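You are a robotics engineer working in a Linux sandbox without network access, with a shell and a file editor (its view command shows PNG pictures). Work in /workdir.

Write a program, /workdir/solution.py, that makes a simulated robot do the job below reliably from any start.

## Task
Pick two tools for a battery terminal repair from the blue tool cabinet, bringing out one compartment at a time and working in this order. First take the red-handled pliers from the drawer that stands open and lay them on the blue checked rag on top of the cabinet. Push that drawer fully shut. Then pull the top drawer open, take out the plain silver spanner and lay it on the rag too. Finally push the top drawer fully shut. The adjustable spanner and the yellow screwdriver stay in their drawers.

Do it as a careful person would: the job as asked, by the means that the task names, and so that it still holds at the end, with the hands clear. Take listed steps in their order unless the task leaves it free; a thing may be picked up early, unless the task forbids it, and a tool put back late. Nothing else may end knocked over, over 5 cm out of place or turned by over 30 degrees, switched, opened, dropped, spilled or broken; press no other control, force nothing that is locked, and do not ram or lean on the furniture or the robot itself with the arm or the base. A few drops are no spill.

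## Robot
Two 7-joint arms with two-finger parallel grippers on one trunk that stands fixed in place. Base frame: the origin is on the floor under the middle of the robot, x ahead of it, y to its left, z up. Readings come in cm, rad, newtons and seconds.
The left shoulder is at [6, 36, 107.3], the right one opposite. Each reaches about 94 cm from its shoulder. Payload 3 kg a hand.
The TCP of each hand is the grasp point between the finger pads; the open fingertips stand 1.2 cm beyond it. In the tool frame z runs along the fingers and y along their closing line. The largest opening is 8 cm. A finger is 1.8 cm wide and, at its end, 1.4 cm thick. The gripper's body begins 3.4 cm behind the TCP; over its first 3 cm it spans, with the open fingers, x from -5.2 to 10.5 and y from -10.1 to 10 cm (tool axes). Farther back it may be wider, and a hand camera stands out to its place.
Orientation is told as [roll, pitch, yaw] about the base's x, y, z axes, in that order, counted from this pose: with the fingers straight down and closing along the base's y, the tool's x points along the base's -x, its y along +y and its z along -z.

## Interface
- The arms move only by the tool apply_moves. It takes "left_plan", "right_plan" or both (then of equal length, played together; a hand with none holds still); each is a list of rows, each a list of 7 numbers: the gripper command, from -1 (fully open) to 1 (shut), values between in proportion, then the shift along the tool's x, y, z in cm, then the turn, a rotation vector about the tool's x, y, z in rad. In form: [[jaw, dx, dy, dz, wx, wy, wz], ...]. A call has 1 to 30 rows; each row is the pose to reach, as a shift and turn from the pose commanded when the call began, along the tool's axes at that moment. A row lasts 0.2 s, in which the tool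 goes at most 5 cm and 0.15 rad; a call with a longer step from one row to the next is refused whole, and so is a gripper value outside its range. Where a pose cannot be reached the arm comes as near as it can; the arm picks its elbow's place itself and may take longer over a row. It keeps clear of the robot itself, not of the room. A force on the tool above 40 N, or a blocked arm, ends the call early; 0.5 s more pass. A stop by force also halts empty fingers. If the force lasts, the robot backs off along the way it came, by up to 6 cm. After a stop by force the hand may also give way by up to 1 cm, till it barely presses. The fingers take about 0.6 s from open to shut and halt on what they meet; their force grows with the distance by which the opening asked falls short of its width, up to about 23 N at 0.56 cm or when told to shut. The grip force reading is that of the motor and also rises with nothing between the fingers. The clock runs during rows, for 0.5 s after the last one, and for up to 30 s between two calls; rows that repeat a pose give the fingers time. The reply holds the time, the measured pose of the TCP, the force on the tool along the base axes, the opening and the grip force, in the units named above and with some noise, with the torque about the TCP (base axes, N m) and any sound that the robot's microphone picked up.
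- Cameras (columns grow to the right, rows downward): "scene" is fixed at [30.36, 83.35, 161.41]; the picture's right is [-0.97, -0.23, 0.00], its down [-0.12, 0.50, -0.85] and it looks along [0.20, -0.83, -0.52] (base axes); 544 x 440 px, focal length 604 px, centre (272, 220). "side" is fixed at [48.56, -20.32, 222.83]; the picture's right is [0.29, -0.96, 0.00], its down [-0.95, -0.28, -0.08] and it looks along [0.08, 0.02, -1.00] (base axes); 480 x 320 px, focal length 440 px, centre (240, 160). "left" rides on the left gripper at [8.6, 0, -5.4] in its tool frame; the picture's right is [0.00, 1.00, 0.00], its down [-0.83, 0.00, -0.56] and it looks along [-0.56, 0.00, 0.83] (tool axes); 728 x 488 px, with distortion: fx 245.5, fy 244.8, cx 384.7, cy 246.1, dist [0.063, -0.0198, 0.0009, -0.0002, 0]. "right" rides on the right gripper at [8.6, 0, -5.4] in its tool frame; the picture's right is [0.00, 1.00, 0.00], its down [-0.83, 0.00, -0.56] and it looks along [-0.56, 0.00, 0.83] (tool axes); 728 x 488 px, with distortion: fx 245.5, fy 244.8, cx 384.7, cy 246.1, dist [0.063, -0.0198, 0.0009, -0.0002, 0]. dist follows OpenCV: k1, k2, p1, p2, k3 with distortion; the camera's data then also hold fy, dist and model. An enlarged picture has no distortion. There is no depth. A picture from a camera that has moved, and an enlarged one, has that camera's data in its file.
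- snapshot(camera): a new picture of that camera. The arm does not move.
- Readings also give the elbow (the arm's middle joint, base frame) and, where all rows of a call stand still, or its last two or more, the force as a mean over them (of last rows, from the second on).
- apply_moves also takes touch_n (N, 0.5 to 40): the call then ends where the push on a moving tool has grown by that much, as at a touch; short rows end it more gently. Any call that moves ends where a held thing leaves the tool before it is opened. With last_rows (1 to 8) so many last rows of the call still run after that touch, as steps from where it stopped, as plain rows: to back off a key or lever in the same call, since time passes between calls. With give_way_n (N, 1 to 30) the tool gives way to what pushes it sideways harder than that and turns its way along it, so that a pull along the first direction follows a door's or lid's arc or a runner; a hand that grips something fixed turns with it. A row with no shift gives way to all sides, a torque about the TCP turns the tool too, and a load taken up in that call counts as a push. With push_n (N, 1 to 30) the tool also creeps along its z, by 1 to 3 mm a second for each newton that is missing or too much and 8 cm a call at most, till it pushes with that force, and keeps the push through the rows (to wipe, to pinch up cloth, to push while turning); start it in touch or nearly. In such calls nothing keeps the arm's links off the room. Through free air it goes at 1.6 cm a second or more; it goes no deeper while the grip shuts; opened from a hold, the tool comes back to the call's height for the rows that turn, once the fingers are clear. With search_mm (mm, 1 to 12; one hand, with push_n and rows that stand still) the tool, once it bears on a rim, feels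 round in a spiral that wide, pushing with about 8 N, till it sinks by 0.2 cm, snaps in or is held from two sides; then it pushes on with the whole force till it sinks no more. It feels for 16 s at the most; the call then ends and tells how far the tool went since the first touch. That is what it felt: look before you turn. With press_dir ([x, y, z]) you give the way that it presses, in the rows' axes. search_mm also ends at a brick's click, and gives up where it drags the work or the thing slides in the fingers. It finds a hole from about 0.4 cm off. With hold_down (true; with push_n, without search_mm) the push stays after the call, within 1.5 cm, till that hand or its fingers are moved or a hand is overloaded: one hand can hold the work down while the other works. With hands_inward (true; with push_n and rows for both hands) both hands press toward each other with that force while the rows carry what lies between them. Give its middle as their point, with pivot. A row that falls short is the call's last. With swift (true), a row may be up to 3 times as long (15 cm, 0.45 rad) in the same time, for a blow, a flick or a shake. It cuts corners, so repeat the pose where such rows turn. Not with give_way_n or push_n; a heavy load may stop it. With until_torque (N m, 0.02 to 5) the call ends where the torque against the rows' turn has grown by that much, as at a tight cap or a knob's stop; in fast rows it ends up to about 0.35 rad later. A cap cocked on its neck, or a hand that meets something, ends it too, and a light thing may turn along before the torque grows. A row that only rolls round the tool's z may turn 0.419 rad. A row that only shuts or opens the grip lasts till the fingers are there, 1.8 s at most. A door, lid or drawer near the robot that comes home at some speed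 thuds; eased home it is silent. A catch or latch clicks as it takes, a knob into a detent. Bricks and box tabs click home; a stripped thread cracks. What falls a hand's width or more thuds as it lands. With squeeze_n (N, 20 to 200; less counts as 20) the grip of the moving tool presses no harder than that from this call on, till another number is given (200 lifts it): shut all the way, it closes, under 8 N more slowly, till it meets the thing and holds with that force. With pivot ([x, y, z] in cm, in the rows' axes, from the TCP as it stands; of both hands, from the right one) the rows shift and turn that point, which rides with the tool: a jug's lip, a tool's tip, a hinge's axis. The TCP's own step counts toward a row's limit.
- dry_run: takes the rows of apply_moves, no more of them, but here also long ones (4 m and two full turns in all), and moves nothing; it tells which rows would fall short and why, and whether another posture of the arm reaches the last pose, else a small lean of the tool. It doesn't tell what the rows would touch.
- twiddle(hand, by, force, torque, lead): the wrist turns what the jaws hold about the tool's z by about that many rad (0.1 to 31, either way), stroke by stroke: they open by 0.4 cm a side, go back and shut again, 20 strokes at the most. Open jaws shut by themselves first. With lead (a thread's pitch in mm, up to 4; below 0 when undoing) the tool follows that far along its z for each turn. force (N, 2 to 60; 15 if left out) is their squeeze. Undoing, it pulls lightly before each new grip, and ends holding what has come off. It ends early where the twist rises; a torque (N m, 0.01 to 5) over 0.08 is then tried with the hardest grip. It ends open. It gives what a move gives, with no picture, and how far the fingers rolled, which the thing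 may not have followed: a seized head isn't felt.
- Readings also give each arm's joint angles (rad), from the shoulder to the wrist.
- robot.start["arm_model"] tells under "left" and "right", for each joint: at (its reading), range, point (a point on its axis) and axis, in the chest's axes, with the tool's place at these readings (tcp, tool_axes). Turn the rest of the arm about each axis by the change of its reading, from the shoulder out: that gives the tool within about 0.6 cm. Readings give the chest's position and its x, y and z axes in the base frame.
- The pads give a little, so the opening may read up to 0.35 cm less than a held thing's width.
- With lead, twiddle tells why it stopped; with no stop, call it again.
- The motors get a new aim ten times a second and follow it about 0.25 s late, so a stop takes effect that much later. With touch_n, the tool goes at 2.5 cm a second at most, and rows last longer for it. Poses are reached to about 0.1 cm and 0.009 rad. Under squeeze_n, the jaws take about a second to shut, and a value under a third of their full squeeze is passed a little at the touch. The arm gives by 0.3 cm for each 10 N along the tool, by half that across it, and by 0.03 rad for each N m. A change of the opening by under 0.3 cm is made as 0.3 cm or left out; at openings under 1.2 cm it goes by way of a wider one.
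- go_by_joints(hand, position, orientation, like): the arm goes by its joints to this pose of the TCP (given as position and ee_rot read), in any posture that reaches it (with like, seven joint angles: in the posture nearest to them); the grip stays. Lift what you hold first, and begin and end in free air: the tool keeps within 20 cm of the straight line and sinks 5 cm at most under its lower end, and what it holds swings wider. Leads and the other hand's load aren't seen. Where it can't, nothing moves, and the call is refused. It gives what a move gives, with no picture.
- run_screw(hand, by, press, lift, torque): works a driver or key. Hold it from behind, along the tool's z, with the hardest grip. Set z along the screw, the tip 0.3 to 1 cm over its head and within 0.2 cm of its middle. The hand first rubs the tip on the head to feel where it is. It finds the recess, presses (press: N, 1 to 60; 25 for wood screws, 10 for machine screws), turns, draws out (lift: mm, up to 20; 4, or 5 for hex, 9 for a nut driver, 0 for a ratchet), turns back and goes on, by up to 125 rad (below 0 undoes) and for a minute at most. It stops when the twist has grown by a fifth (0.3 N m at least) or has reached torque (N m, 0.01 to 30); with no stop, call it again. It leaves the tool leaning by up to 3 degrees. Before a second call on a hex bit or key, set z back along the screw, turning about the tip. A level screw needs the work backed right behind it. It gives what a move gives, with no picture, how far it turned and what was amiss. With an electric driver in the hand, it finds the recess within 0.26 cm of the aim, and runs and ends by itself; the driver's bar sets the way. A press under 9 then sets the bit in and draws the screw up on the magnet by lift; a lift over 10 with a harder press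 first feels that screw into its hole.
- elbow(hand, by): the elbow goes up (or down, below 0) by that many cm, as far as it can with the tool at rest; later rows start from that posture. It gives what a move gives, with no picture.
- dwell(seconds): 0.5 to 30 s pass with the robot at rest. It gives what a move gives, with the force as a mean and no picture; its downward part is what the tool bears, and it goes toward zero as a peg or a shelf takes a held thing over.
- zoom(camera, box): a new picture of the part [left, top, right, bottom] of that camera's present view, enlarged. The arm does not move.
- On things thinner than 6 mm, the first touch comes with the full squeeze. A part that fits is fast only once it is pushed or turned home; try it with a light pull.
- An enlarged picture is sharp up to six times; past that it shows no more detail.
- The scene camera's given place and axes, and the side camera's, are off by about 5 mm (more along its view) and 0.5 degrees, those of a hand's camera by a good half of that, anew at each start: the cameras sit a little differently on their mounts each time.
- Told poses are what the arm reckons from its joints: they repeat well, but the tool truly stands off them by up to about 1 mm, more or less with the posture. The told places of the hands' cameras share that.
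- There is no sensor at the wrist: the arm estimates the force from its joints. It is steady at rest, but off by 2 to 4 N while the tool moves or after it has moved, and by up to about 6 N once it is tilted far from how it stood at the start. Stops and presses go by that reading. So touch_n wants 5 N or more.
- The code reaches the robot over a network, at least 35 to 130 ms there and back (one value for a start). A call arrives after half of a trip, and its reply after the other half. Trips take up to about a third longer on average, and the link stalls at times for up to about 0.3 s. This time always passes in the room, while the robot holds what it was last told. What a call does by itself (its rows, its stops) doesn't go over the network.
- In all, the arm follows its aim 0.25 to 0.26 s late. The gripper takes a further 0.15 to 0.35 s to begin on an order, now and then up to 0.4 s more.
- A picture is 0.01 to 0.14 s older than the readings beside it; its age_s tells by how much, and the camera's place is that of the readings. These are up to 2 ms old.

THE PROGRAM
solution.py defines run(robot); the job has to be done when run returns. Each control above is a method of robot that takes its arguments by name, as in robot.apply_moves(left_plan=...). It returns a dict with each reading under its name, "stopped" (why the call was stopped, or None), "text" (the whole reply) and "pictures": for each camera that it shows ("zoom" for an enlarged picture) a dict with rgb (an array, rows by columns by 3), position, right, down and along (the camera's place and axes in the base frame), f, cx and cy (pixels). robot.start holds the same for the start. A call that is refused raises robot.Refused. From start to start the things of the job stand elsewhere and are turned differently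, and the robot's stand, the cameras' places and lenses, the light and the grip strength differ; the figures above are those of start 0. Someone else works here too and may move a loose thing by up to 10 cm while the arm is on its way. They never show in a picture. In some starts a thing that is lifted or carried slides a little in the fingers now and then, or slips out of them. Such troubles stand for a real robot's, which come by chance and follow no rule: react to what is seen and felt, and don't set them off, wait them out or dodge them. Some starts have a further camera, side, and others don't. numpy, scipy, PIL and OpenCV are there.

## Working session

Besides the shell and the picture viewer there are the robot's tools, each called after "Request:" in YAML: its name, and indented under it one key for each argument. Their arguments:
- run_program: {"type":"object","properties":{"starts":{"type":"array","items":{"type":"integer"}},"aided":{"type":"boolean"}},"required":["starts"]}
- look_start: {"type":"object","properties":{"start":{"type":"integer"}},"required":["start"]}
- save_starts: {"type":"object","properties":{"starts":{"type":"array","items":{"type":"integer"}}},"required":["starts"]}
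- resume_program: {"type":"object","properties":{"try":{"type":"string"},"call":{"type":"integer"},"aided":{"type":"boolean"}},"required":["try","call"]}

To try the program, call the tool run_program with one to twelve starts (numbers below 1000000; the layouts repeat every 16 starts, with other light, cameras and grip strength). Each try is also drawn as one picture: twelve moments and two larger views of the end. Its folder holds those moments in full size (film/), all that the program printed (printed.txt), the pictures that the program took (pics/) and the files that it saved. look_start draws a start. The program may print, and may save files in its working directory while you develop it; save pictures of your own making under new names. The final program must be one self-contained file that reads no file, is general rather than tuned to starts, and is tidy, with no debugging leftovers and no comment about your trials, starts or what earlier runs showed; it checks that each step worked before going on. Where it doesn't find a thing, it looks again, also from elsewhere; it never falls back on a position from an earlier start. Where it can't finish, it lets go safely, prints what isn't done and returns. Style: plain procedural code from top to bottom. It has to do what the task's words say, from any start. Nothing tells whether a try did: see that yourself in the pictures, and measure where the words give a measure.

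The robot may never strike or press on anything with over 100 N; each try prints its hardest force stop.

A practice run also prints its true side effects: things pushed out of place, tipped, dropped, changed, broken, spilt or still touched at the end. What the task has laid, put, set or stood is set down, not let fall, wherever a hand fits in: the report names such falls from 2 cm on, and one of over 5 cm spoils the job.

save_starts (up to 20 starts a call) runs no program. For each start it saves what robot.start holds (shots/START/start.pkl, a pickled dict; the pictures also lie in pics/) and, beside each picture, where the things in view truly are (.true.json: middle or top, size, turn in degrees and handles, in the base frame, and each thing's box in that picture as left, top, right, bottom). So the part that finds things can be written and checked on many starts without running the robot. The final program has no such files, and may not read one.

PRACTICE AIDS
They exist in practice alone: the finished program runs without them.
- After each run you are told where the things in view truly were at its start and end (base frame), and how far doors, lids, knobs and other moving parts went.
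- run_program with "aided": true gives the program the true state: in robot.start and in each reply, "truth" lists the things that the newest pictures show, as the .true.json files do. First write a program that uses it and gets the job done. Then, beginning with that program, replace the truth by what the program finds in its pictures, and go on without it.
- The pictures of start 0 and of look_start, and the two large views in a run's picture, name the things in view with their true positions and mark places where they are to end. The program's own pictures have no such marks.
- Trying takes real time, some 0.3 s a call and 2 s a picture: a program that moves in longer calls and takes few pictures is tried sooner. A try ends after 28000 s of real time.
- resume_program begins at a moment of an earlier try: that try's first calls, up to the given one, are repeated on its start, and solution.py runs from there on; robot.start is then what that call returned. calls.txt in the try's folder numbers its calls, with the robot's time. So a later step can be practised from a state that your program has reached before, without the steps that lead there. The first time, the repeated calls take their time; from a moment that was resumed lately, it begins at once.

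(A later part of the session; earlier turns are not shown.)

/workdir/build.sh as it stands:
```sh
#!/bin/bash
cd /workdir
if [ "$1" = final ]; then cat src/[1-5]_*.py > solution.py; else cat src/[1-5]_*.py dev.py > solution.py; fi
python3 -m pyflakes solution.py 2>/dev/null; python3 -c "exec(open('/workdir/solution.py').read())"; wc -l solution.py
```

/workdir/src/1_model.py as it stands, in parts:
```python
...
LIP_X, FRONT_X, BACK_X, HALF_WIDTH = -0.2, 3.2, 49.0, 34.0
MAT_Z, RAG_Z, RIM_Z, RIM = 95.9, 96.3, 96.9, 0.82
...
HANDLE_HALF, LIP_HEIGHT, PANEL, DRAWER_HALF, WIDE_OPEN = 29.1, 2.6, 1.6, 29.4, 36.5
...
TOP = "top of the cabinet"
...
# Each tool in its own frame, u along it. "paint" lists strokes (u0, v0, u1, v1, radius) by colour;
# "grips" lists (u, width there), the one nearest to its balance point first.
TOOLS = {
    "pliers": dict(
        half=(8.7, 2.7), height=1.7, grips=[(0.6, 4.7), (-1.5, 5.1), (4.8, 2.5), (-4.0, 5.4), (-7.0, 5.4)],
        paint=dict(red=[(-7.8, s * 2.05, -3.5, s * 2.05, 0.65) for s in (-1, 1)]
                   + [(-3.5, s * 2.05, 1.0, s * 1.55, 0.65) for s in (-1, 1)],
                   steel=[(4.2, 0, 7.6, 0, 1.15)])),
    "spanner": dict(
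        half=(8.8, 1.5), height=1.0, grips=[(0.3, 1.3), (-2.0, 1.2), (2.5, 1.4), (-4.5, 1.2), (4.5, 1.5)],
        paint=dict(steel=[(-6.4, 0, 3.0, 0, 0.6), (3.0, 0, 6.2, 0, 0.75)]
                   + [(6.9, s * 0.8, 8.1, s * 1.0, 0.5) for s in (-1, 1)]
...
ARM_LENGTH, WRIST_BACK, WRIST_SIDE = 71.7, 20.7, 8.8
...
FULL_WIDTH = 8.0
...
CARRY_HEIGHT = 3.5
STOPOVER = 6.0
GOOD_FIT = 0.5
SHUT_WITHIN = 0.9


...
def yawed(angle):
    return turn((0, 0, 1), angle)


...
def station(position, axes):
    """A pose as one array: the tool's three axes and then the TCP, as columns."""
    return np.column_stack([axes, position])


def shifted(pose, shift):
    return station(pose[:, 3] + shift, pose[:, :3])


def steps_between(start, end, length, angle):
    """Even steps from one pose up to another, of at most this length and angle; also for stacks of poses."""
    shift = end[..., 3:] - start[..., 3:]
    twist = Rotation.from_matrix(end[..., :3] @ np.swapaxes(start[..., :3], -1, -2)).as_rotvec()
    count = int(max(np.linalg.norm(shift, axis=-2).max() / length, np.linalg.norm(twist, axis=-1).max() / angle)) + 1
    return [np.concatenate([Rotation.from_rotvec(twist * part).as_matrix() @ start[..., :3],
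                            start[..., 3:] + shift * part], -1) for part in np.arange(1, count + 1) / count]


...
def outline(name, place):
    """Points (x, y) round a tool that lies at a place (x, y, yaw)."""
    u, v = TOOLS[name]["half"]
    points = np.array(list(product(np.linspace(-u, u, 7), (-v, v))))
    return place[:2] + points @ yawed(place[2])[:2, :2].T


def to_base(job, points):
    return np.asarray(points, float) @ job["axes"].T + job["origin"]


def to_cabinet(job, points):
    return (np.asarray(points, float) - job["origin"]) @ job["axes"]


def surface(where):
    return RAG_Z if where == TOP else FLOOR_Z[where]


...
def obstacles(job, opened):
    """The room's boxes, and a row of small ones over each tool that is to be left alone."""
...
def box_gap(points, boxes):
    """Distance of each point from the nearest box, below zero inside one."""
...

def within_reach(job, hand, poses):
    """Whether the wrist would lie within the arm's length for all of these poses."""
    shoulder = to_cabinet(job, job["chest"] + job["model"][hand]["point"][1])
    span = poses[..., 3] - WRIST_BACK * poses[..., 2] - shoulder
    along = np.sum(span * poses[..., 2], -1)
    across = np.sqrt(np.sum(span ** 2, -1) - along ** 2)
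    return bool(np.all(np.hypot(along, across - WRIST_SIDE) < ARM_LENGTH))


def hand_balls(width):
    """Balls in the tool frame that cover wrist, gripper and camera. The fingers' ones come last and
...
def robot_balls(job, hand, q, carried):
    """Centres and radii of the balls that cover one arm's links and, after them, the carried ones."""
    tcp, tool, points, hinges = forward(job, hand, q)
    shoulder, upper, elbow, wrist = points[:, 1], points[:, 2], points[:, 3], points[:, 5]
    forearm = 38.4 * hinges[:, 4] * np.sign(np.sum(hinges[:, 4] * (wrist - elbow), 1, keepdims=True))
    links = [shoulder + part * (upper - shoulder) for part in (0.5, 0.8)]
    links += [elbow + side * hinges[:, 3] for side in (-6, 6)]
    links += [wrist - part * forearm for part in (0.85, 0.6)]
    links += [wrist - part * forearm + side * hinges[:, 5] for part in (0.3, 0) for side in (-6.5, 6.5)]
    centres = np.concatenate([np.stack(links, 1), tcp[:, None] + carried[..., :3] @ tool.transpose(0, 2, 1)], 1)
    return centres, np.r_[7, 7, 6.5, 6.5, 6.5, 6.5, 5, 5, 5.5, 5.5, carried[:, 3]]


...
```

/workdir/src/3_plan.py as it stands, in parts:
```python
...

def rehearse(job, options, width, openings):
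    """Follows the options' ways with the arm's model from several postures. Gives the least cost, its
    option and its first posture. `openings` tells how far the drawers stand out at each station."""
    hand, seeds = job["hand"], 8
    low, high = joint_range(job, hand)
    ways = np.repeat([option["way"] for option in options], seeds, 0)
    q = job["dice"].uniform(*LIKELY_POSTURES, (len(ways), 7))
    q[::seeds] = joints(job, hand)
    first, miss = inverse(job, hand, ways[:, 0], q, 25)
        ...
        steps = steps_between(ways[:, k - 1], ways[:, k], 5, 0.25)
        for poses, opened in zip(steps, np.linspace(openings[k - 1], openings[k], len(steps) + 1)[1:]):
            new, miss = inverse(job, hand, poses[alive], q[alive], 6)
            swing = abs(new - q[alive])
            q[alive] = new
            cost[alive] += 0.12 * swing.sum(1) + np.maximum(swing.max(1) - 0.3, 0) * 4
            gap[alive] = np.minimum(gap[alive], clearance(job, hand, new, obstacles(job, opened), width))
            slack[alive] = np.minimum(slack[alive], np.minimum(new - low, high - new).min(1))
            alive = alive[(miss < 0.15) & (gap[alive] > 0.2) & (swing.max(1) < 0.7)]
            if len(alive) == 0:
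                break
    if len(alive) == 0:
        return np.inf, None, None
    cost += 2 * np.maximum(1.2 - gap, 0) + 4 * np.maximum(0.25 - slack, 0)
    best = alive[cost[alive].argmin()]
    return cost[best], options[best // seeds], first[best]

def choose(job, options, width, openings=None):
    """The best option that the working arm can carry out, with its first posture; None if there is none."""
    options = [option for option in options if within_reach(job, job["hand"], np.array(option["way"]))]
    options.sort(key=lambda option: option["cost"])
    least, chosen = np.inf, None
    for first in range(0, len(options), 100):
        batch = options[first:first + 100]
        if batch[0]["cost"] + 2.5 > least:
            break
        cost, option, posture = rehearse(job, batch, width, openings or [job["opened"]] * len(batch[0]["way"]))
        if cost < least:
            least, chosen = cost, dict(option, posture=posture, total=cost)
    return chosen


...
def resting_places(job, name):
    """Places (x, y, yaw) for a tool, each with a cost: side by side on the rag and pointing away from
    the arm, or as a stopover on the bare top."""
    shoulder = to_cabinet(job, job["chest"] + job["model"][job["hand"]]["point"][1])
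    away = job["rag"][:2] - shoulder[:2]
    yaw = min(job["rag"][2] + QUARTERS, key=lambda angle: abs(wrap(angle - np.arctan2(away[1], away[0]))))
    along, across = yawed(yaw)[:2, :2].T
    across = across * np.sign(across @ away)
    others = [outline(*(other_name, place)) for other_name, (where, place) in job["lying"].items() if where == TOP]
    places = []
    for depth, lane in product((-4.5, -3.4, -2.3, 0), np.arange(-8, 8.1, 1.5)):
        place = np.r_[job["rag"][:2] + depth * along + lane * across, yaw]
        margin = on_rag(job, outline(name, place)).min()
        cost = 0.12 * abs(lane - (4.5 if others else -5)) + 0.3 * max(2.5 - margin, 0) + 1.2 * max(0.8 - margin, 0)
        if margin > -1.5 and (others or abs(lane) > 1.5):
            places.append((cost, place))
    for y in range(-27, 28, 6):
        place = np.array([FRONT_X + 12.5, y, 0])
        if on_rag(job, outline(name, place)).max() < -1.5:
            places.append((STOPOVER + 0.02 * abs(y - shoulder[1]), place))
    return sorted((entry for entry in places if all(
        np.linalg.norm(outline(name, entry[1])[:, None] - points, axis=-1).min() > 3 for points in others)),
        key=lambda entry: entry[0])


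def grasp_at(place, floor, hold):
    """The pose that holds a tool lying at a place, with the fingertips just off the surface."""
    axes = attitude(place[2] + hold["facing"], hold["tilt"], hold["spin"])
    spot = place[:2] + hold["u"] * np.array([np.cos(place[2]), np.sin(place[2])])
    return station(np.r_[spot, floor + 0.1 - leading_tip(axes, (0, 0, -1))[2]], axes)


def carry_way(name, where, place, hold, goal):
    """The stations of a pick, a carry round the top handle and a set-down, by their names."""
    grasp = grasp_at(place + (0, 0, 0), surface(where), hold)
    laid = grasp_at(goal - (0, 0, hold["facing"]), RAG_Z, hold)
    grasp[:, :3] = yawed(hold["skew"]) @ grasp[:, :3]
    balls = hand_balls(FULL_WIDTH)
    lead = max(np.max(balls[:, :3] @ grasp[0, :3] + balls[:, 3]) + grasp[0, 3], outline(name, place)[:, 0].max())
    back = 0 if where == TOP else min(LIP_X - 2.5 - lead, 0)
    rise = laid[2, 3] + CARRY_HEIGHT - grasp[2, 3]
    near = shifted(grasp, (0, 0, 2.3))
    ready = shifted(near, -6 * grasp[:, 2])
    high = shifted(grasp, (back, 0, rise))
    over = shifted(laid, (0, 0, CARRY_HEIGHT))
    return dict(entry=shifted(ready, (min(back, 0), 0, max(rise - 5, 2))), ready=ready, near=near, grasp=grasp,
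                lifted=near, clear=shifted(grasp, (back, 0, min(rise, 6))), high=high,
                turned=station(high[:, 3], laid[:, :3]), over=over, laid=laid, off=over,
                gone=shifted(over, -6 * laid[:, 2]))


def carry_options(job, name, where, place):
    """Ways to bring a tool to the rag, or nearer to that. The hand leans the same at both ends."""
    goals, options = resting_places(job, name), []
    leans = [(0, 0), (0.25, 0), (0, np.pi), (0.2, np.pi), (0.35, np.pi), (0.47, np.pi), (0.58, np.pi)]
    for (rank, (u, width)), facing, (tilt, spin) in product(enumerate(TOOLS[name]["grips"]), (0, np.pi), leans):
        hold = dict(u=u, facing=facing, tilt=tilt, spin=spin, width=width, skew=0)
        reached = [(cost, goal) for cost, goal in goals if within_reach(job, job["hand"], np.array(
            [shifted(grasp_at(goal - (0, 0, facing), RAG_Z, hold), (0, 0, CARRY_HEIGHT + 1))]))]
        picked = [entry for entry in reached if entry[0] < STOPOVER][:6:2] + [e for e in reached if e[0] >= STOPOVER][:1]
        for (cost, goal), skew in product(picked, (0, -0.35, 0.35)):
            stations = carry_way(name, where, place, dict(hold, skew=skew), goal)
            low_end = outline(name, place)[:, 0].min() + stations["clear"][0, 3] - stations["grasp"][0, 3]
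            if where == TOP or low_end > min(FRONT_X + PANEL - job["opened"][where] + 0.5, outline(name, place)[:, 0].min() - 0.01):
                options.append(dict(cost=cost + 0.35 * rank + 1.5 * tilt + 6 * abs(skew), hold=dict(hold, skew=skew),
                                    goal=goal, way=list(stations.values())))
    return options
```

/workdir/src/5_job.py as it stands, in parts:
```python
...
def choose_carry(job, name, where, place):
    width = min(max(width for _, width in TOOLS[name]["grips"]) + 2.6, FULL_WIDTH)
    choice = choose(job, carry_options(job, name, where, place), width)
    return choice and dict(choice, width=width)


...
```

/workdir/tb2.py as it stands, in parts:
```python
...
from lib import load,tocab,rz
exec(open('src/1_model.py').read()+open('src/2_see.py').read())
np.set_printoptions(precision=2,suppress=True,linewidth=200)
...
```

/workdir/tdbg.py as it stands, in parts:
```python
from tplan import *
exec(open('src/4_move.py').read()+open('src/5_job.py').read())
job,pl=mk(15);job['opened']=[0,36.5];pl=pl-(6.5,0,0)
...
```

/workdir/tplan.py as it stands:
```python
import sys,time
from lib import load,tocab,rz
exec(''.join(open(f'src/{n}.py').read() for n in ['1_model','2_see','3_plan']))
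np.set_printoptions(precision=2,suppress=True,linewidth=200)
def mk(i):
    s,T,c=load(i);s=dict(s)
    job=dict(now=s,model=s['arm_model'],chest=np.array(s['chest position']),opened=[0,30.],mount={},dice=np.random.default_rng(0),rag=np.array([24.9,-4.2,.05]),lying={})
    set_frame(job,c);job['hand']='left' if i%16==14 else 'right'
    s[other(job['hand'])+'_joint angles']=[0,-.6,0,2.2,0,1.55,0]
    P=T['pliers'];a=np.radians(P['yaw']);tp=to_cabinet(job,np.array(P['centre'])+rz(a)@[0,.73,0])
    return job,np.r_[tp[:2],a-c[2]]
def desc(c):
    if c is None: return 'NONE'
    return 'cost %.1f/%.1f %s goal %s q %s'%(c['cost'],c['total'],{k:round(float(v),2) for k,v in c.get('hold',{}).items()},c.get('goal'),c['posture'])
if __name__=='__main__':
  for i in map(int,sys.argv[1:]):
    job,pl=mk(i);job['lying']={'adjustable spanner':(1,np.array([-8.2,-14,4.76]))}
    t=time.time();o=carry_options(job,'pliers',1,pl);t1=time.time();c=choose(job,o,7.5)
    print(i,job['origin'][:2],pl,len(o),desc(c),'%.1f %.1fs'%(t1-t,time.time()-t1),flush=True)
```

```bash
cd /workdir && python3 - <<'EOF'
p='src/1_model.py';s=open(p).read()
s=s.replace('''    """Whether the wrist would lie within the arm's length for all of these poses."""
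    shoulder = to_cabinet(job, job["chest"] + job["model"][hand]["point"][1])
    span = poses[..., 3] - WRIST_BACK * poses[..., 2] - shoulder
''','''    """For each pose, whether the wrist would lie within the arm's length."""
    span = poses[..., 3] - WRIST_BACK * poses[..., 2] - shoulder(job, hand)
''').replace("return bool(np.all(np.hypot(along, across - WRIST_SIDE) < ARM_LENGTH))","return np.hypot(along, across - WRIST_SIDE) < ARM_LENGTH")
s=s.replace('''def within_reach(''','''def shoulder(job, hand):
    return to_cabinet(job, job["chest"] + job["model"][hand]["point"][1])


def within_reach(''')
s=s.replace("    shoulder, upper, elbow, wrist = points[:, 1]","    root, upper, elbow, wrist = points[:, 1]").replace("[shoulder + part * (upper - shoulder) for","[root + part * (upper - root) for")
open(p,'w').write(s)

p='src/3_plan.py';s=open(p).read()
s=s.replace('''    options = [option for option in options if within_reach(job, job["hand"], np.array(option["way"]))]
    options.sort(key=lambda option: option["cost"])
''','''    if not options:
        return None
    ways, balls = np.array([option["way"] for option in options]), hand_balls(width)
    openings = openings or [job["opened"]] * ways.shape[1]
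    fair = within_reach(job, job["hand"], ways).all(1)
    for k, opened in enumerate(openings):
        centres = ways[fair, k, None, :, 3] + balls[:, :3] @ ways[fair, k, :, :3].transpose(0, 2, 1)
        fair[fair] = np.all(box_gap(centres, obstacles(job, opened)) > balls[:, 3] + LEAST_GAP, 1)
    options = sorted((options[k] for k in np.flatnonzero(fair)), key=lambda option: option["cost"])
''').replace('''width, openings or [job["opened"]] * len(batch[0]["way"]))''','''width, openings)''').replace("(gap[alive] > 0.2)","(gap[alive] > LEAST_GAP)")
s=s.replace('''    shoulder = to_cabinet(job, job["chest"] + job["model"][job["hand"]]["point"][1])
    away = job["rag"][:2] - shoulder[:2]
''','''    away = job["rag"][:2] - shoulder(job, job["hand"])[:2]
''').replace("0.02 * abs(y - shoulder[1])","0.02 * abs(y - shoulder(job, job[\"hand\"])[1])").replace("outline(*(other_name, place)) for other_name,","outline(tool, place) for tool,")
a=s.index('def carry_way');s=s[:a]+'''def carry_way(name, where, place, hold, goal):
    """The stations of a pick, a carry round the top handle and a set-down, by their names."""
    grasp = grasp_at(place, surface(where), hold)
    grasp[:, :3] = yawed(hold["skew"]) @ grasp[:, :3]
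    laid = grasp_at(goal - (0, 0, hold["facing"]), RAG_Z, hold)
    balls = hand_balls(FULL_WIDTH)
    lead = max(np.max(balls[:, :3] @ grasp[0, :3] + balls[:, 3]) + grasp[0, 3], outline(name, place)[:, 0].max())
    back = 0 if where == TOP else min(LIP_X - 2 - lead, 0)
    near = shifted(grasp, (0, 0, 2.3))
    ready = shifted(near, -6 * grasp[:, 2])
    if back < 0:
        ready[0, 3] = min(ready[0, 3], grasp[0, 3] + back)
    over = shifted(laid, (0, 0, CARRY_HEIGHT))
    rise = over[2, 3] - grasp[2, 3]
    high = shifted(grasp, (back, 0, rise))
    return dict(entry=shifted(ready, (0, 0, max(rise - 7, 1))), ready=ready, near=near, grasp=grasp,
                lifted=near, clear=shifted(grasp, (back, 0, min(rise, 6))), high=high,
                turned=station(high[:, 3], laid[:, :3]), over=over, laid=laid, off=over,
                gone=shifted(over, -6 * laid[:, 2]))


def carry_options(job, name, where, place):
    """Ways to bring a tool to the rag, or to a stopover. The hand leans the same at both ends; if it
    grips askew, the fingers turn the tool into line."""
    goals, options = resting_places(job, name), []
    leans = [(tilt, 0) for tilt in (0, 0.18, 0.33)] + [(tilt, np.pi) for tilt in (0, 0.2, 0.35, 0.47, 0.58)]
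    room_behind = np.inf if where == TOP else (
        outline(name, place)[:, 0].min() - (FRONT_X + PANEL - job["opened"][where]))
    for (u, width, doubt), facing, (tilt, spin) in product(TOOLS[name]["grips"], (0, np.pi), leans):
        hold = dict(u=u, width=width, facing=facing, tilt=tilt, spin=spin)
        reached = [(cost, goal) for cost, goal in goals if within_reach(
            job, job["hand"], grasp_at(goal - (0, 0, facing), RAG_Z + CARRY_HEIGHT + 1, hold))]
        tried = [entry for entry in reached if entry[0] < STOPOVER][:6:2]
        tried += [entry for entry in reached if entry[0] >= STOPOVER][:1]
        for (cost, goal), skew in product(tried, (0, -0.25, 0.25, -0.5, 0.5)):
            stations = carry_way(name, where, place, dict(hold, skew=skew), goal)
            if stations["grasp"][0, 3] - stations["clear"][0, 3] < max(room_behind - 0.5, 0.1):
                options.append(dict(cost=cost + doubt + 1.5 * tilt + 6 * abs(skew), hold=dict(hold, skew=skew),
                                    goal=goal, way=list(stations.values())))
    return options
'''
open(p,'w').write(s)
p='src/1_model.py';s=open(p).read()
s=s.replace("GOOD_FIT = 0.5\n","GOOD_FIT = 0.5\nLEAST_GAP = 0.3\n")
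s=s.replace("grips=[(0.6, 4.7), (-1.5, 5.1), (4.8, 2.5), (-4.0, 5.4), (-7.0, 5.4)],","\n        grips=[(0.3, 4.7, 0), (-1.8, 5.1, 0.2), (4.8, 2.5, 0.8), (-4.0, 5.4, 0.9), (-6.5, 5.4, 2.0)],")
s=s.replace("grips=[(0.3, 1.3), (-2.0, 1.2), (2.5, 1.4), (-4.5, 1.2), (4.5, 1.5)],","\n        grips=[(0.3, 1.3, 0), (-2.0, 1.2, 0.2), (2.5, 1.4, 0.2), (-4.2, 1.2, 0.7), (4.2, 1.5, 0.7)],")
s=s.replace("height=1.7, \n","height=1.7,\n").replace("height=1.0, \n","height=1.0,\n")
s=s.replace('''# "grips" lists (u, width there), the one nearest to its balance point first.''','''# "grips" lists (u, width there, cost), the cost growing with the distance from the balance point.''')
open(p,'w').write(s)
p='src/5_job.py';s=open(p).read()
s=s.replace('''max(width for _, width in TOOLS[name]["grips"]) + 2.6''','''max(grip[1] for grip in TOOLS[name]["grips"]) + 2.6''')
s=s.replace('''np.linalg.norm(
            job["chest"] + job["model"][hand]["point"][1] - to_base(job, (BACK_X / 2, 0, RAG_Z))))''','''np.linalg.norm(shoulder(job, hand)[:2] - (BACK_X / 2, 0)))''')
open(p,'w').write(s)
EOF
cat > tplan3.py <<'EOF'
from tplan import *
exec(open('src/4_move.py').read()+open('src/5_job.py').read())
for i in map(int,sys.argv[1:]):
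    job,pl=mk(i);t=time.time()
    job['lying']={'adjustable spanner':(1,np.array([-8.2,-14,4.76]))}
    c=choose_carry(job,'pliers',1,pl);print(i,pl,desc(c),'%.1fs'%(time.time()-t),flush=True)
    if c is None or c['cost']>2.5:
        job['opened']=[0,36.5];job['lying']={'adjustable spanner':(1,np.array([-14.7,-14,4.76]))}
        print('    wide',desc(choose_carry(job,'pliers',1,pl-(6.5,0,0))),flush=True)
EOF
python3 tplan3.py {0..15}
```

```text
0 [-6.97 11.12  2.76] cost 0.3/2.0 {'u': 0.3, 'width': 4.7, 'facing': 3.14, 'tilt': 0.2, 'spin': 3.14, 'skew': 0.0} goal [25.15 -9.19  0.05] q [ 0.57 -0.09  0.09  2.34 -0.23  0.81 -1.95] 1.9s
1 [-4.38 14.28 -2.36] cost 1.3/2.9 {'u': 4.8, 'width': 2.5, 'facing': 3.14, 'tilt': 0.33, 'spin': 0.0, 'skew': 0.0} goal [25.15 -9.19  0.05] q [ 0.26  0.06  0.31  2.23  0.1   0.53 -0.29] 1.2s
2 [-13.71  22.47   2.37] cost 0.9/2.7 {'u': -4.0, 'width': 5.4, 'facing': 0.0, 'tilt': 0.0, 'spin': 0.0, 'skew': 0.0} goal [25.15 -9.19  0.05] q [ 0.72  0.31  0.14  1.77 -0.05  1.06 -1.5 ] 1.7s
3 [-4.35  6.24 -0.51] cost 1.1/3.1 {'u': -1.8, 'width': 5.1, 'facing': 0.0, 'tilt': 0.58, 'spin': 3.14, 'skew': 0.0} goal [25.15 -9.19  0.05] q [ 0.4   0.24  0.36  1.99 -0.83  0.92 -1.37] 1.5s
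4 [-18.34   4.51  -1.13] cost 3.4/7.0 {'u': 4.8, 'width': 2.5, 'facing': 3.14, 'tilt': 0.33, 'spin': 0.0, 'skew': 0.25} goal [ 22.93 -10.81   0.05] q [ 0.28  0.11  0.14  2.06  0.34  1.09 -2.02] 1.2s
    wide cost 3.4/7.1 {'u': 4.8, 'width': 2.5, 'facing': 3.14, 'tilt': 0.33, 'spin': 0.0, 'skew': 0.25} goal [ 22.93 -10.81   0.05] q [ 0.55 -0.06 -0.08  2.27  0.37  1.04 -2.  ]
5 [-1.1   7.61 -1.27] cost 5.9/8.9 {'u': -6.5, 'width': 5.4, 'facing': 0.0, 'tilt': 0.58, 'spin': 3.14, 'skew': 0.5} goal [25.15 -9.19  0.05] q [ 0.72  0.41  0.05  1.7  -0.68  1.12 -1.27] 0.5s
    wide cost 1.1/3.1 {'u': -1.8, 'width': 5.1, 'facing': 0.0, 'tilt': 0.58, 'spin': 3.14, 'skew': 0.0} goal [25.15 -9.19  0.05] q [ 0.76  0.44 -0.02  1.61 -0.52  1.39 -0.95]
6 [-11.99  18.34   0.73] cost 0.5/2.0 {'u': 0.3, 'width': 4.7, 'facing': 0.0, 'tilt': 0.33, 'spin': 0.0, 'skew': 0.0} goal [25.15 -9.19  0.05] q [ 0.64  0.09  0.09  2.2  -0.01  0.52  0.  ] 1.8s
7 [ 0.94 11.59 -0.84] cost 2.9/6.0 {'u': -6.5, 'width': 5.4, 'facing': 0.0, 'tilt': 0.58, 'spin': 3.14, 'skew': 0.0} goal [25.15 -9.19  0.05] q [ 0.8   0.51  0.13  1.53 -0.66  1.3  -1.13] 0.6s
    wide cost 1.1/2.9 {'u': -1.8, 'width': 5.1, 'facing': 0.0, 'tilt': 0.58, 'spin': 3.14, 'skew': 0.0} goal [25.15 -9.19  0.05] q [ 0.45  0.54  0.49  1.55 -0.85  1.34 -1.1 ]
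8 [-7.   14.5  -0.28] cost 0.5/1.9 {'u': 0.3, 'width': 4.7, 'facing': 0.0, 'tilt': 0.18, 'spin': 0.0, 'skew': 0.0} goal [25.07 -7.7   0.05] q [ 0.98  0.17 -0.16  2.01 -0.17  0.9   1.2 ] 2.0s
9 [-18.61  13.1    2.15] cost 2.3/3.9 {'u': -6.5, 'width': 5.4, 'facing': 0.0, 'tilt': 0.18, 'spin': 0.0, 'skew': 0.0} goal [25.15 -9.19  0.05] q [ 0.56 -0.03  0.13  2.24  0.23  0.93 -1.6 ] 1.8s
10 [-12.26  16.68   2.02] cost 1.3/3.4 {'u': 0.3, 'width': 4.7, 'facing': 3.14, 'tilt': 0.58, 'spin': 3.14, 'skew': 0.0} goal [22.85 -9.31  0.05] q [ 0.8   0.67  0.17  1.25 -0.61  1.54 -0.96] 1.7s
11 [-6.46 15.47  2.62] cost 0.3/1.9 {'u': 0.3, 'width': 4.7, 'facing': 3.14, 'tilt': 0.2, 'spin': 3.14, 'skew': 0.0} goal [25.15 -9.19  0.05] q [ 0.82  0.21  0.04  1.93 -0.25  0.98 -1.62] 2.0s
12 [-2.79  5.21  0.26] cost 0.7/2.1 {'u': -1.8, 'width': 5.1, 'facing': 0.0, 'tilt': 0.18, 'spin': 0.0, 'skew': 0.0} goal [25.07 -7.7   0.05] q [ 0.68 -0.11  0.01  2.37 -0.11  0.72  0.51] 1.3s
13 [ 2.07 21.69  0.63] cost 5.7/8.3 {'u': -6.5, 'width': 5.4, 'facing': 0.0, 'tilt': 0.18, 'spin': 0.0, 'skew': -0.5} goal [22.85 -9.31  0.05] q [ 0.96  0.3  -0.18  1.83 -0.07  0.87  0.7 ] 0.5s
    wide cost 1.8/3.3 {'u': -4.0, 'width': 5.4, 'facing': 0.0, 'tilt': 0.33, 'spin': 0.0, 'skew': 0.0} goal [22.85 -9.31  0.05] q [ 0.67  0.29  0.1   1.92 -0.12  0.61  0.21]
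14 [-17.88   7.31   1.03] cost 1.1/4.8 {'u': 4.8, 'width': 2.5, 'facing': 3.14, 'tilt': 0.18, 'spin': 0.0, 'skew': 0.0} goal [24.65  0.79  0.05] q [-0.29 -0.5   0.06  2.7   0.26  0.95 -1.71] 1.9s
15 [-0.33 20.33 -0.52] NONE 0.5s
    wide cost 3.2/5.2 {'u': 4.8, 'width': 2.5, 'facing': 0.0, 'tilt': 0.33, 'spin': 0.0, 'skew': 0.25} goal [22.85 -9.31  0.05] q [-1.16 -1.    1.68  1.8   0.84  1.08  0.61]
```

```bash
cd /workdir && ./build.sh
```

```text
1164 solution.py
```

Request:
run_program:
  starts: [0]
  aided: true

```text
start 0: the program ran to its end; ended at 338 s after 143 calls; force stops 0; side effects: none; picture: runs/005_start0/film.png
truly, at the start (base frame, cm): pliers middle [52.6, -6.2, 73.7], turned 158.0 degrees; blue checked rag middle [84.2, -22.2, 96.3], its own corners [[71.1, -10.5, 96.3], [72.3, -34.4, 96.3], [96.5, -33.4, 96.3], [95.3, -9.5, 96.3]], 100% lying open; second tool cabinet drawer middle [45.3, -18.0, 75.5], slid to 30.0 (shut 0.0, open 37.5); top tool cabinet drawer middle [75.3, -18.0, 86.3], slid to 0.0 (shut 0.0, open 37.5)
truly, at the end (base frame, cm): pliers middle [84.9, -26.4, 97.1], turned -177.0 degrees; blue checked rag middle [84.2, -22.2, 96.3], its own corners [[71.1, -10.5, 96.3], [72.4, -34.4, 96.3], [96.5, -33.4, 96.3], [95.3, -9.5, 96.3]], 100% lying open; second tool cabinet drawer middle [75.3, -18.0, 75.5], slid to -0.0 (shut 0.0, open 37.5); top tool cabinet drawer middle [75.3, -18.0, 86.3], slid to -0.0 (shut 0.0, open 37.5); spanner middle [81.6, -18.4, 96.8], turned -176.0 degrees
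truly, parts that move: second tool cabinet drawer slides from 0 (shut) to 375 (open) mm: 300 at the start, -0 to 300 on the way, -0 at the end; top tool cabinet drawer slides from 0 (shut) to 375 (open) mm: 0 at the start, 0 to 365 on the way, -0 at the end; third tool cabinet drawer slides from 0 (shut) to 375 (open) mm: 0 at the start, 0 to 0 on the way, 0 at the end; fourth tool cabinet drawer slides from 0 (shut) to 375 (open) mm: 0 at the start, 0 to 0 on the way, 0 at the end; digital scale tare button slides from 0 (shut) to 2 (open) mm: -0 at the start, -0 to -0 on the way, -0 at the end
 -0.59 96.8 ] y-176 t1
  #135 ap6 t=327 p=[-14.61   0.05 109.3 ] F=[1. 0. 0.] w=7.98 q=[ 0.73 -0.23 -0.31  2.21  0.05  1.41  0.41]    | plie [25.71 -8.59 97.1 ] y-177 t0; sec=-0.00; top=-0.00; span [22.41 -0.59 96.8 ] y-176 t1
  #136 snapshot {'camera': 'right'} | plie [25.71 -8.59 97.1 ] y-177 t0; sec=-0.00; top=-0.00
  measure_drawer (0, 0.27) (0.0s)
  measure_drawer (1, 0.4) (0.0s)
LAY_ON_RAG ['pliers', ['top of the cabinet']]
LOOK ['top of the cabinet', 0]
  choose cost 0.0/0.6 {} goal None q [ 0.72 -0.09 -0.48  2.16 -1.49  0.23 -1.57] at [  7.1   -0.   117.58] z [ 0.87  0.   -0.5 ] (0.1s)
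  #137 go t=330 p=[ -2.13  -5.43 111.36] F=[-0.  0. -3.] w=7.98 q=[ 0.69 -0.18 -0.34  2.2  -0.45  1.02 -0.26] dq=0.04    | plie [25.71 -8.59 97.1 ] y-177 t0; sec=-0.00; top=-0.00
  #138 go t=331 p=[  5.89  -4.76 116.28] F=[-0.  1. -4.] w=7.98 q=[ 0.64 -0.13 -0.35  2.17 -0.96  0.61 -0.92] dq=0.08    | plie [25.71 -8.59 97.1 ] y-177 t0; sec=-0.00; top=-0.00
  #139 go t=333 p=[  7.11  -0.01 117.63] F=[-1.  1. -4.] w=7.98 q=[ 0.6  -0.08 -0.37  2.15 -1.48  0.22 -1.57] dq=0.12    | plie [25.71 -8.59 97.1 ] y-177 t0; sec=-0.00; top=-0.00
  #140 ap6 t=335 p=[  7.1   -0.01 117.63] F=[-1.  1. -3.] w=7.98 q=[ 0.6  -0.08 -0.37  2.15 -1.48  0.22 -1.57]    | plie [25.71 -8.59 97.1 ] y-177 t0; sec=-0.00; top=-0.00
  #141 snapshot {'camera': 'right'} | plie [25.71 -8.59 97.1 ] y-177 t0; sec=-0.00; top=-0.00; span [22.41 -0.59 96.8 ] y-176 t1
  find_rag (True, array([25.42, -4.3 ,  0.05]), 0.74) (0.0s)
  find_tool pliers in top of the cabinet: [25.82 -9.25] y-176 fit 0.88 (0.5s)
  find_tool spanner in top of the cabinet: [23.07 -0.5 ] y-177 fit 0.82 (0.3s)
LAY_ON_RAG ['spanner', ['top of the cabinet']]
LOOK ['top of the cabinet', 0]
  choose cost 0.0/0.0 {} goal None q [ 0.6  -0.08 -0.37  2.16 -1.48  0.22 -1.57] at [  7.1   -0.   117.58] z [ 0.87  0.   -0.5 ] (0.1s)
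  #142 ap6 t=338 p=[  7.1   -0.01 117.63] F=[-1.  0. -3.] w=7.98 q=[ 0.6  -0.08 -0.37  2.15 -1.48  0.22 -1.57]    | plie [25.71 -8.59 97.1 ] y-177 t0; sec=-0.00; top=-0.00; span [22.41 -0.59 96.8 ] y-176 t1
  #143 snapshot {'camera': 'right'} | plie [25.71 -8.59 97.1 ] y-177 t0; sec=-0.00; top=-0.00; span [22.41 -0.59 96.8 ] y-176 t1
  find_rag (True, array([25.42, -4.3 ,  0.05]), 0.74) (0.0s)
  find_tool spanner in top of the cabinet: [23.07 -0.5 ] y-177 fit 0.81 (0.3s)
  find_tool pliers in top of the cabinet: [25.82 -9.25] y-176 fit 0.88 (0.5s)
Done: the pliers and the spanner lie on the rag and both drawers are shut.
```

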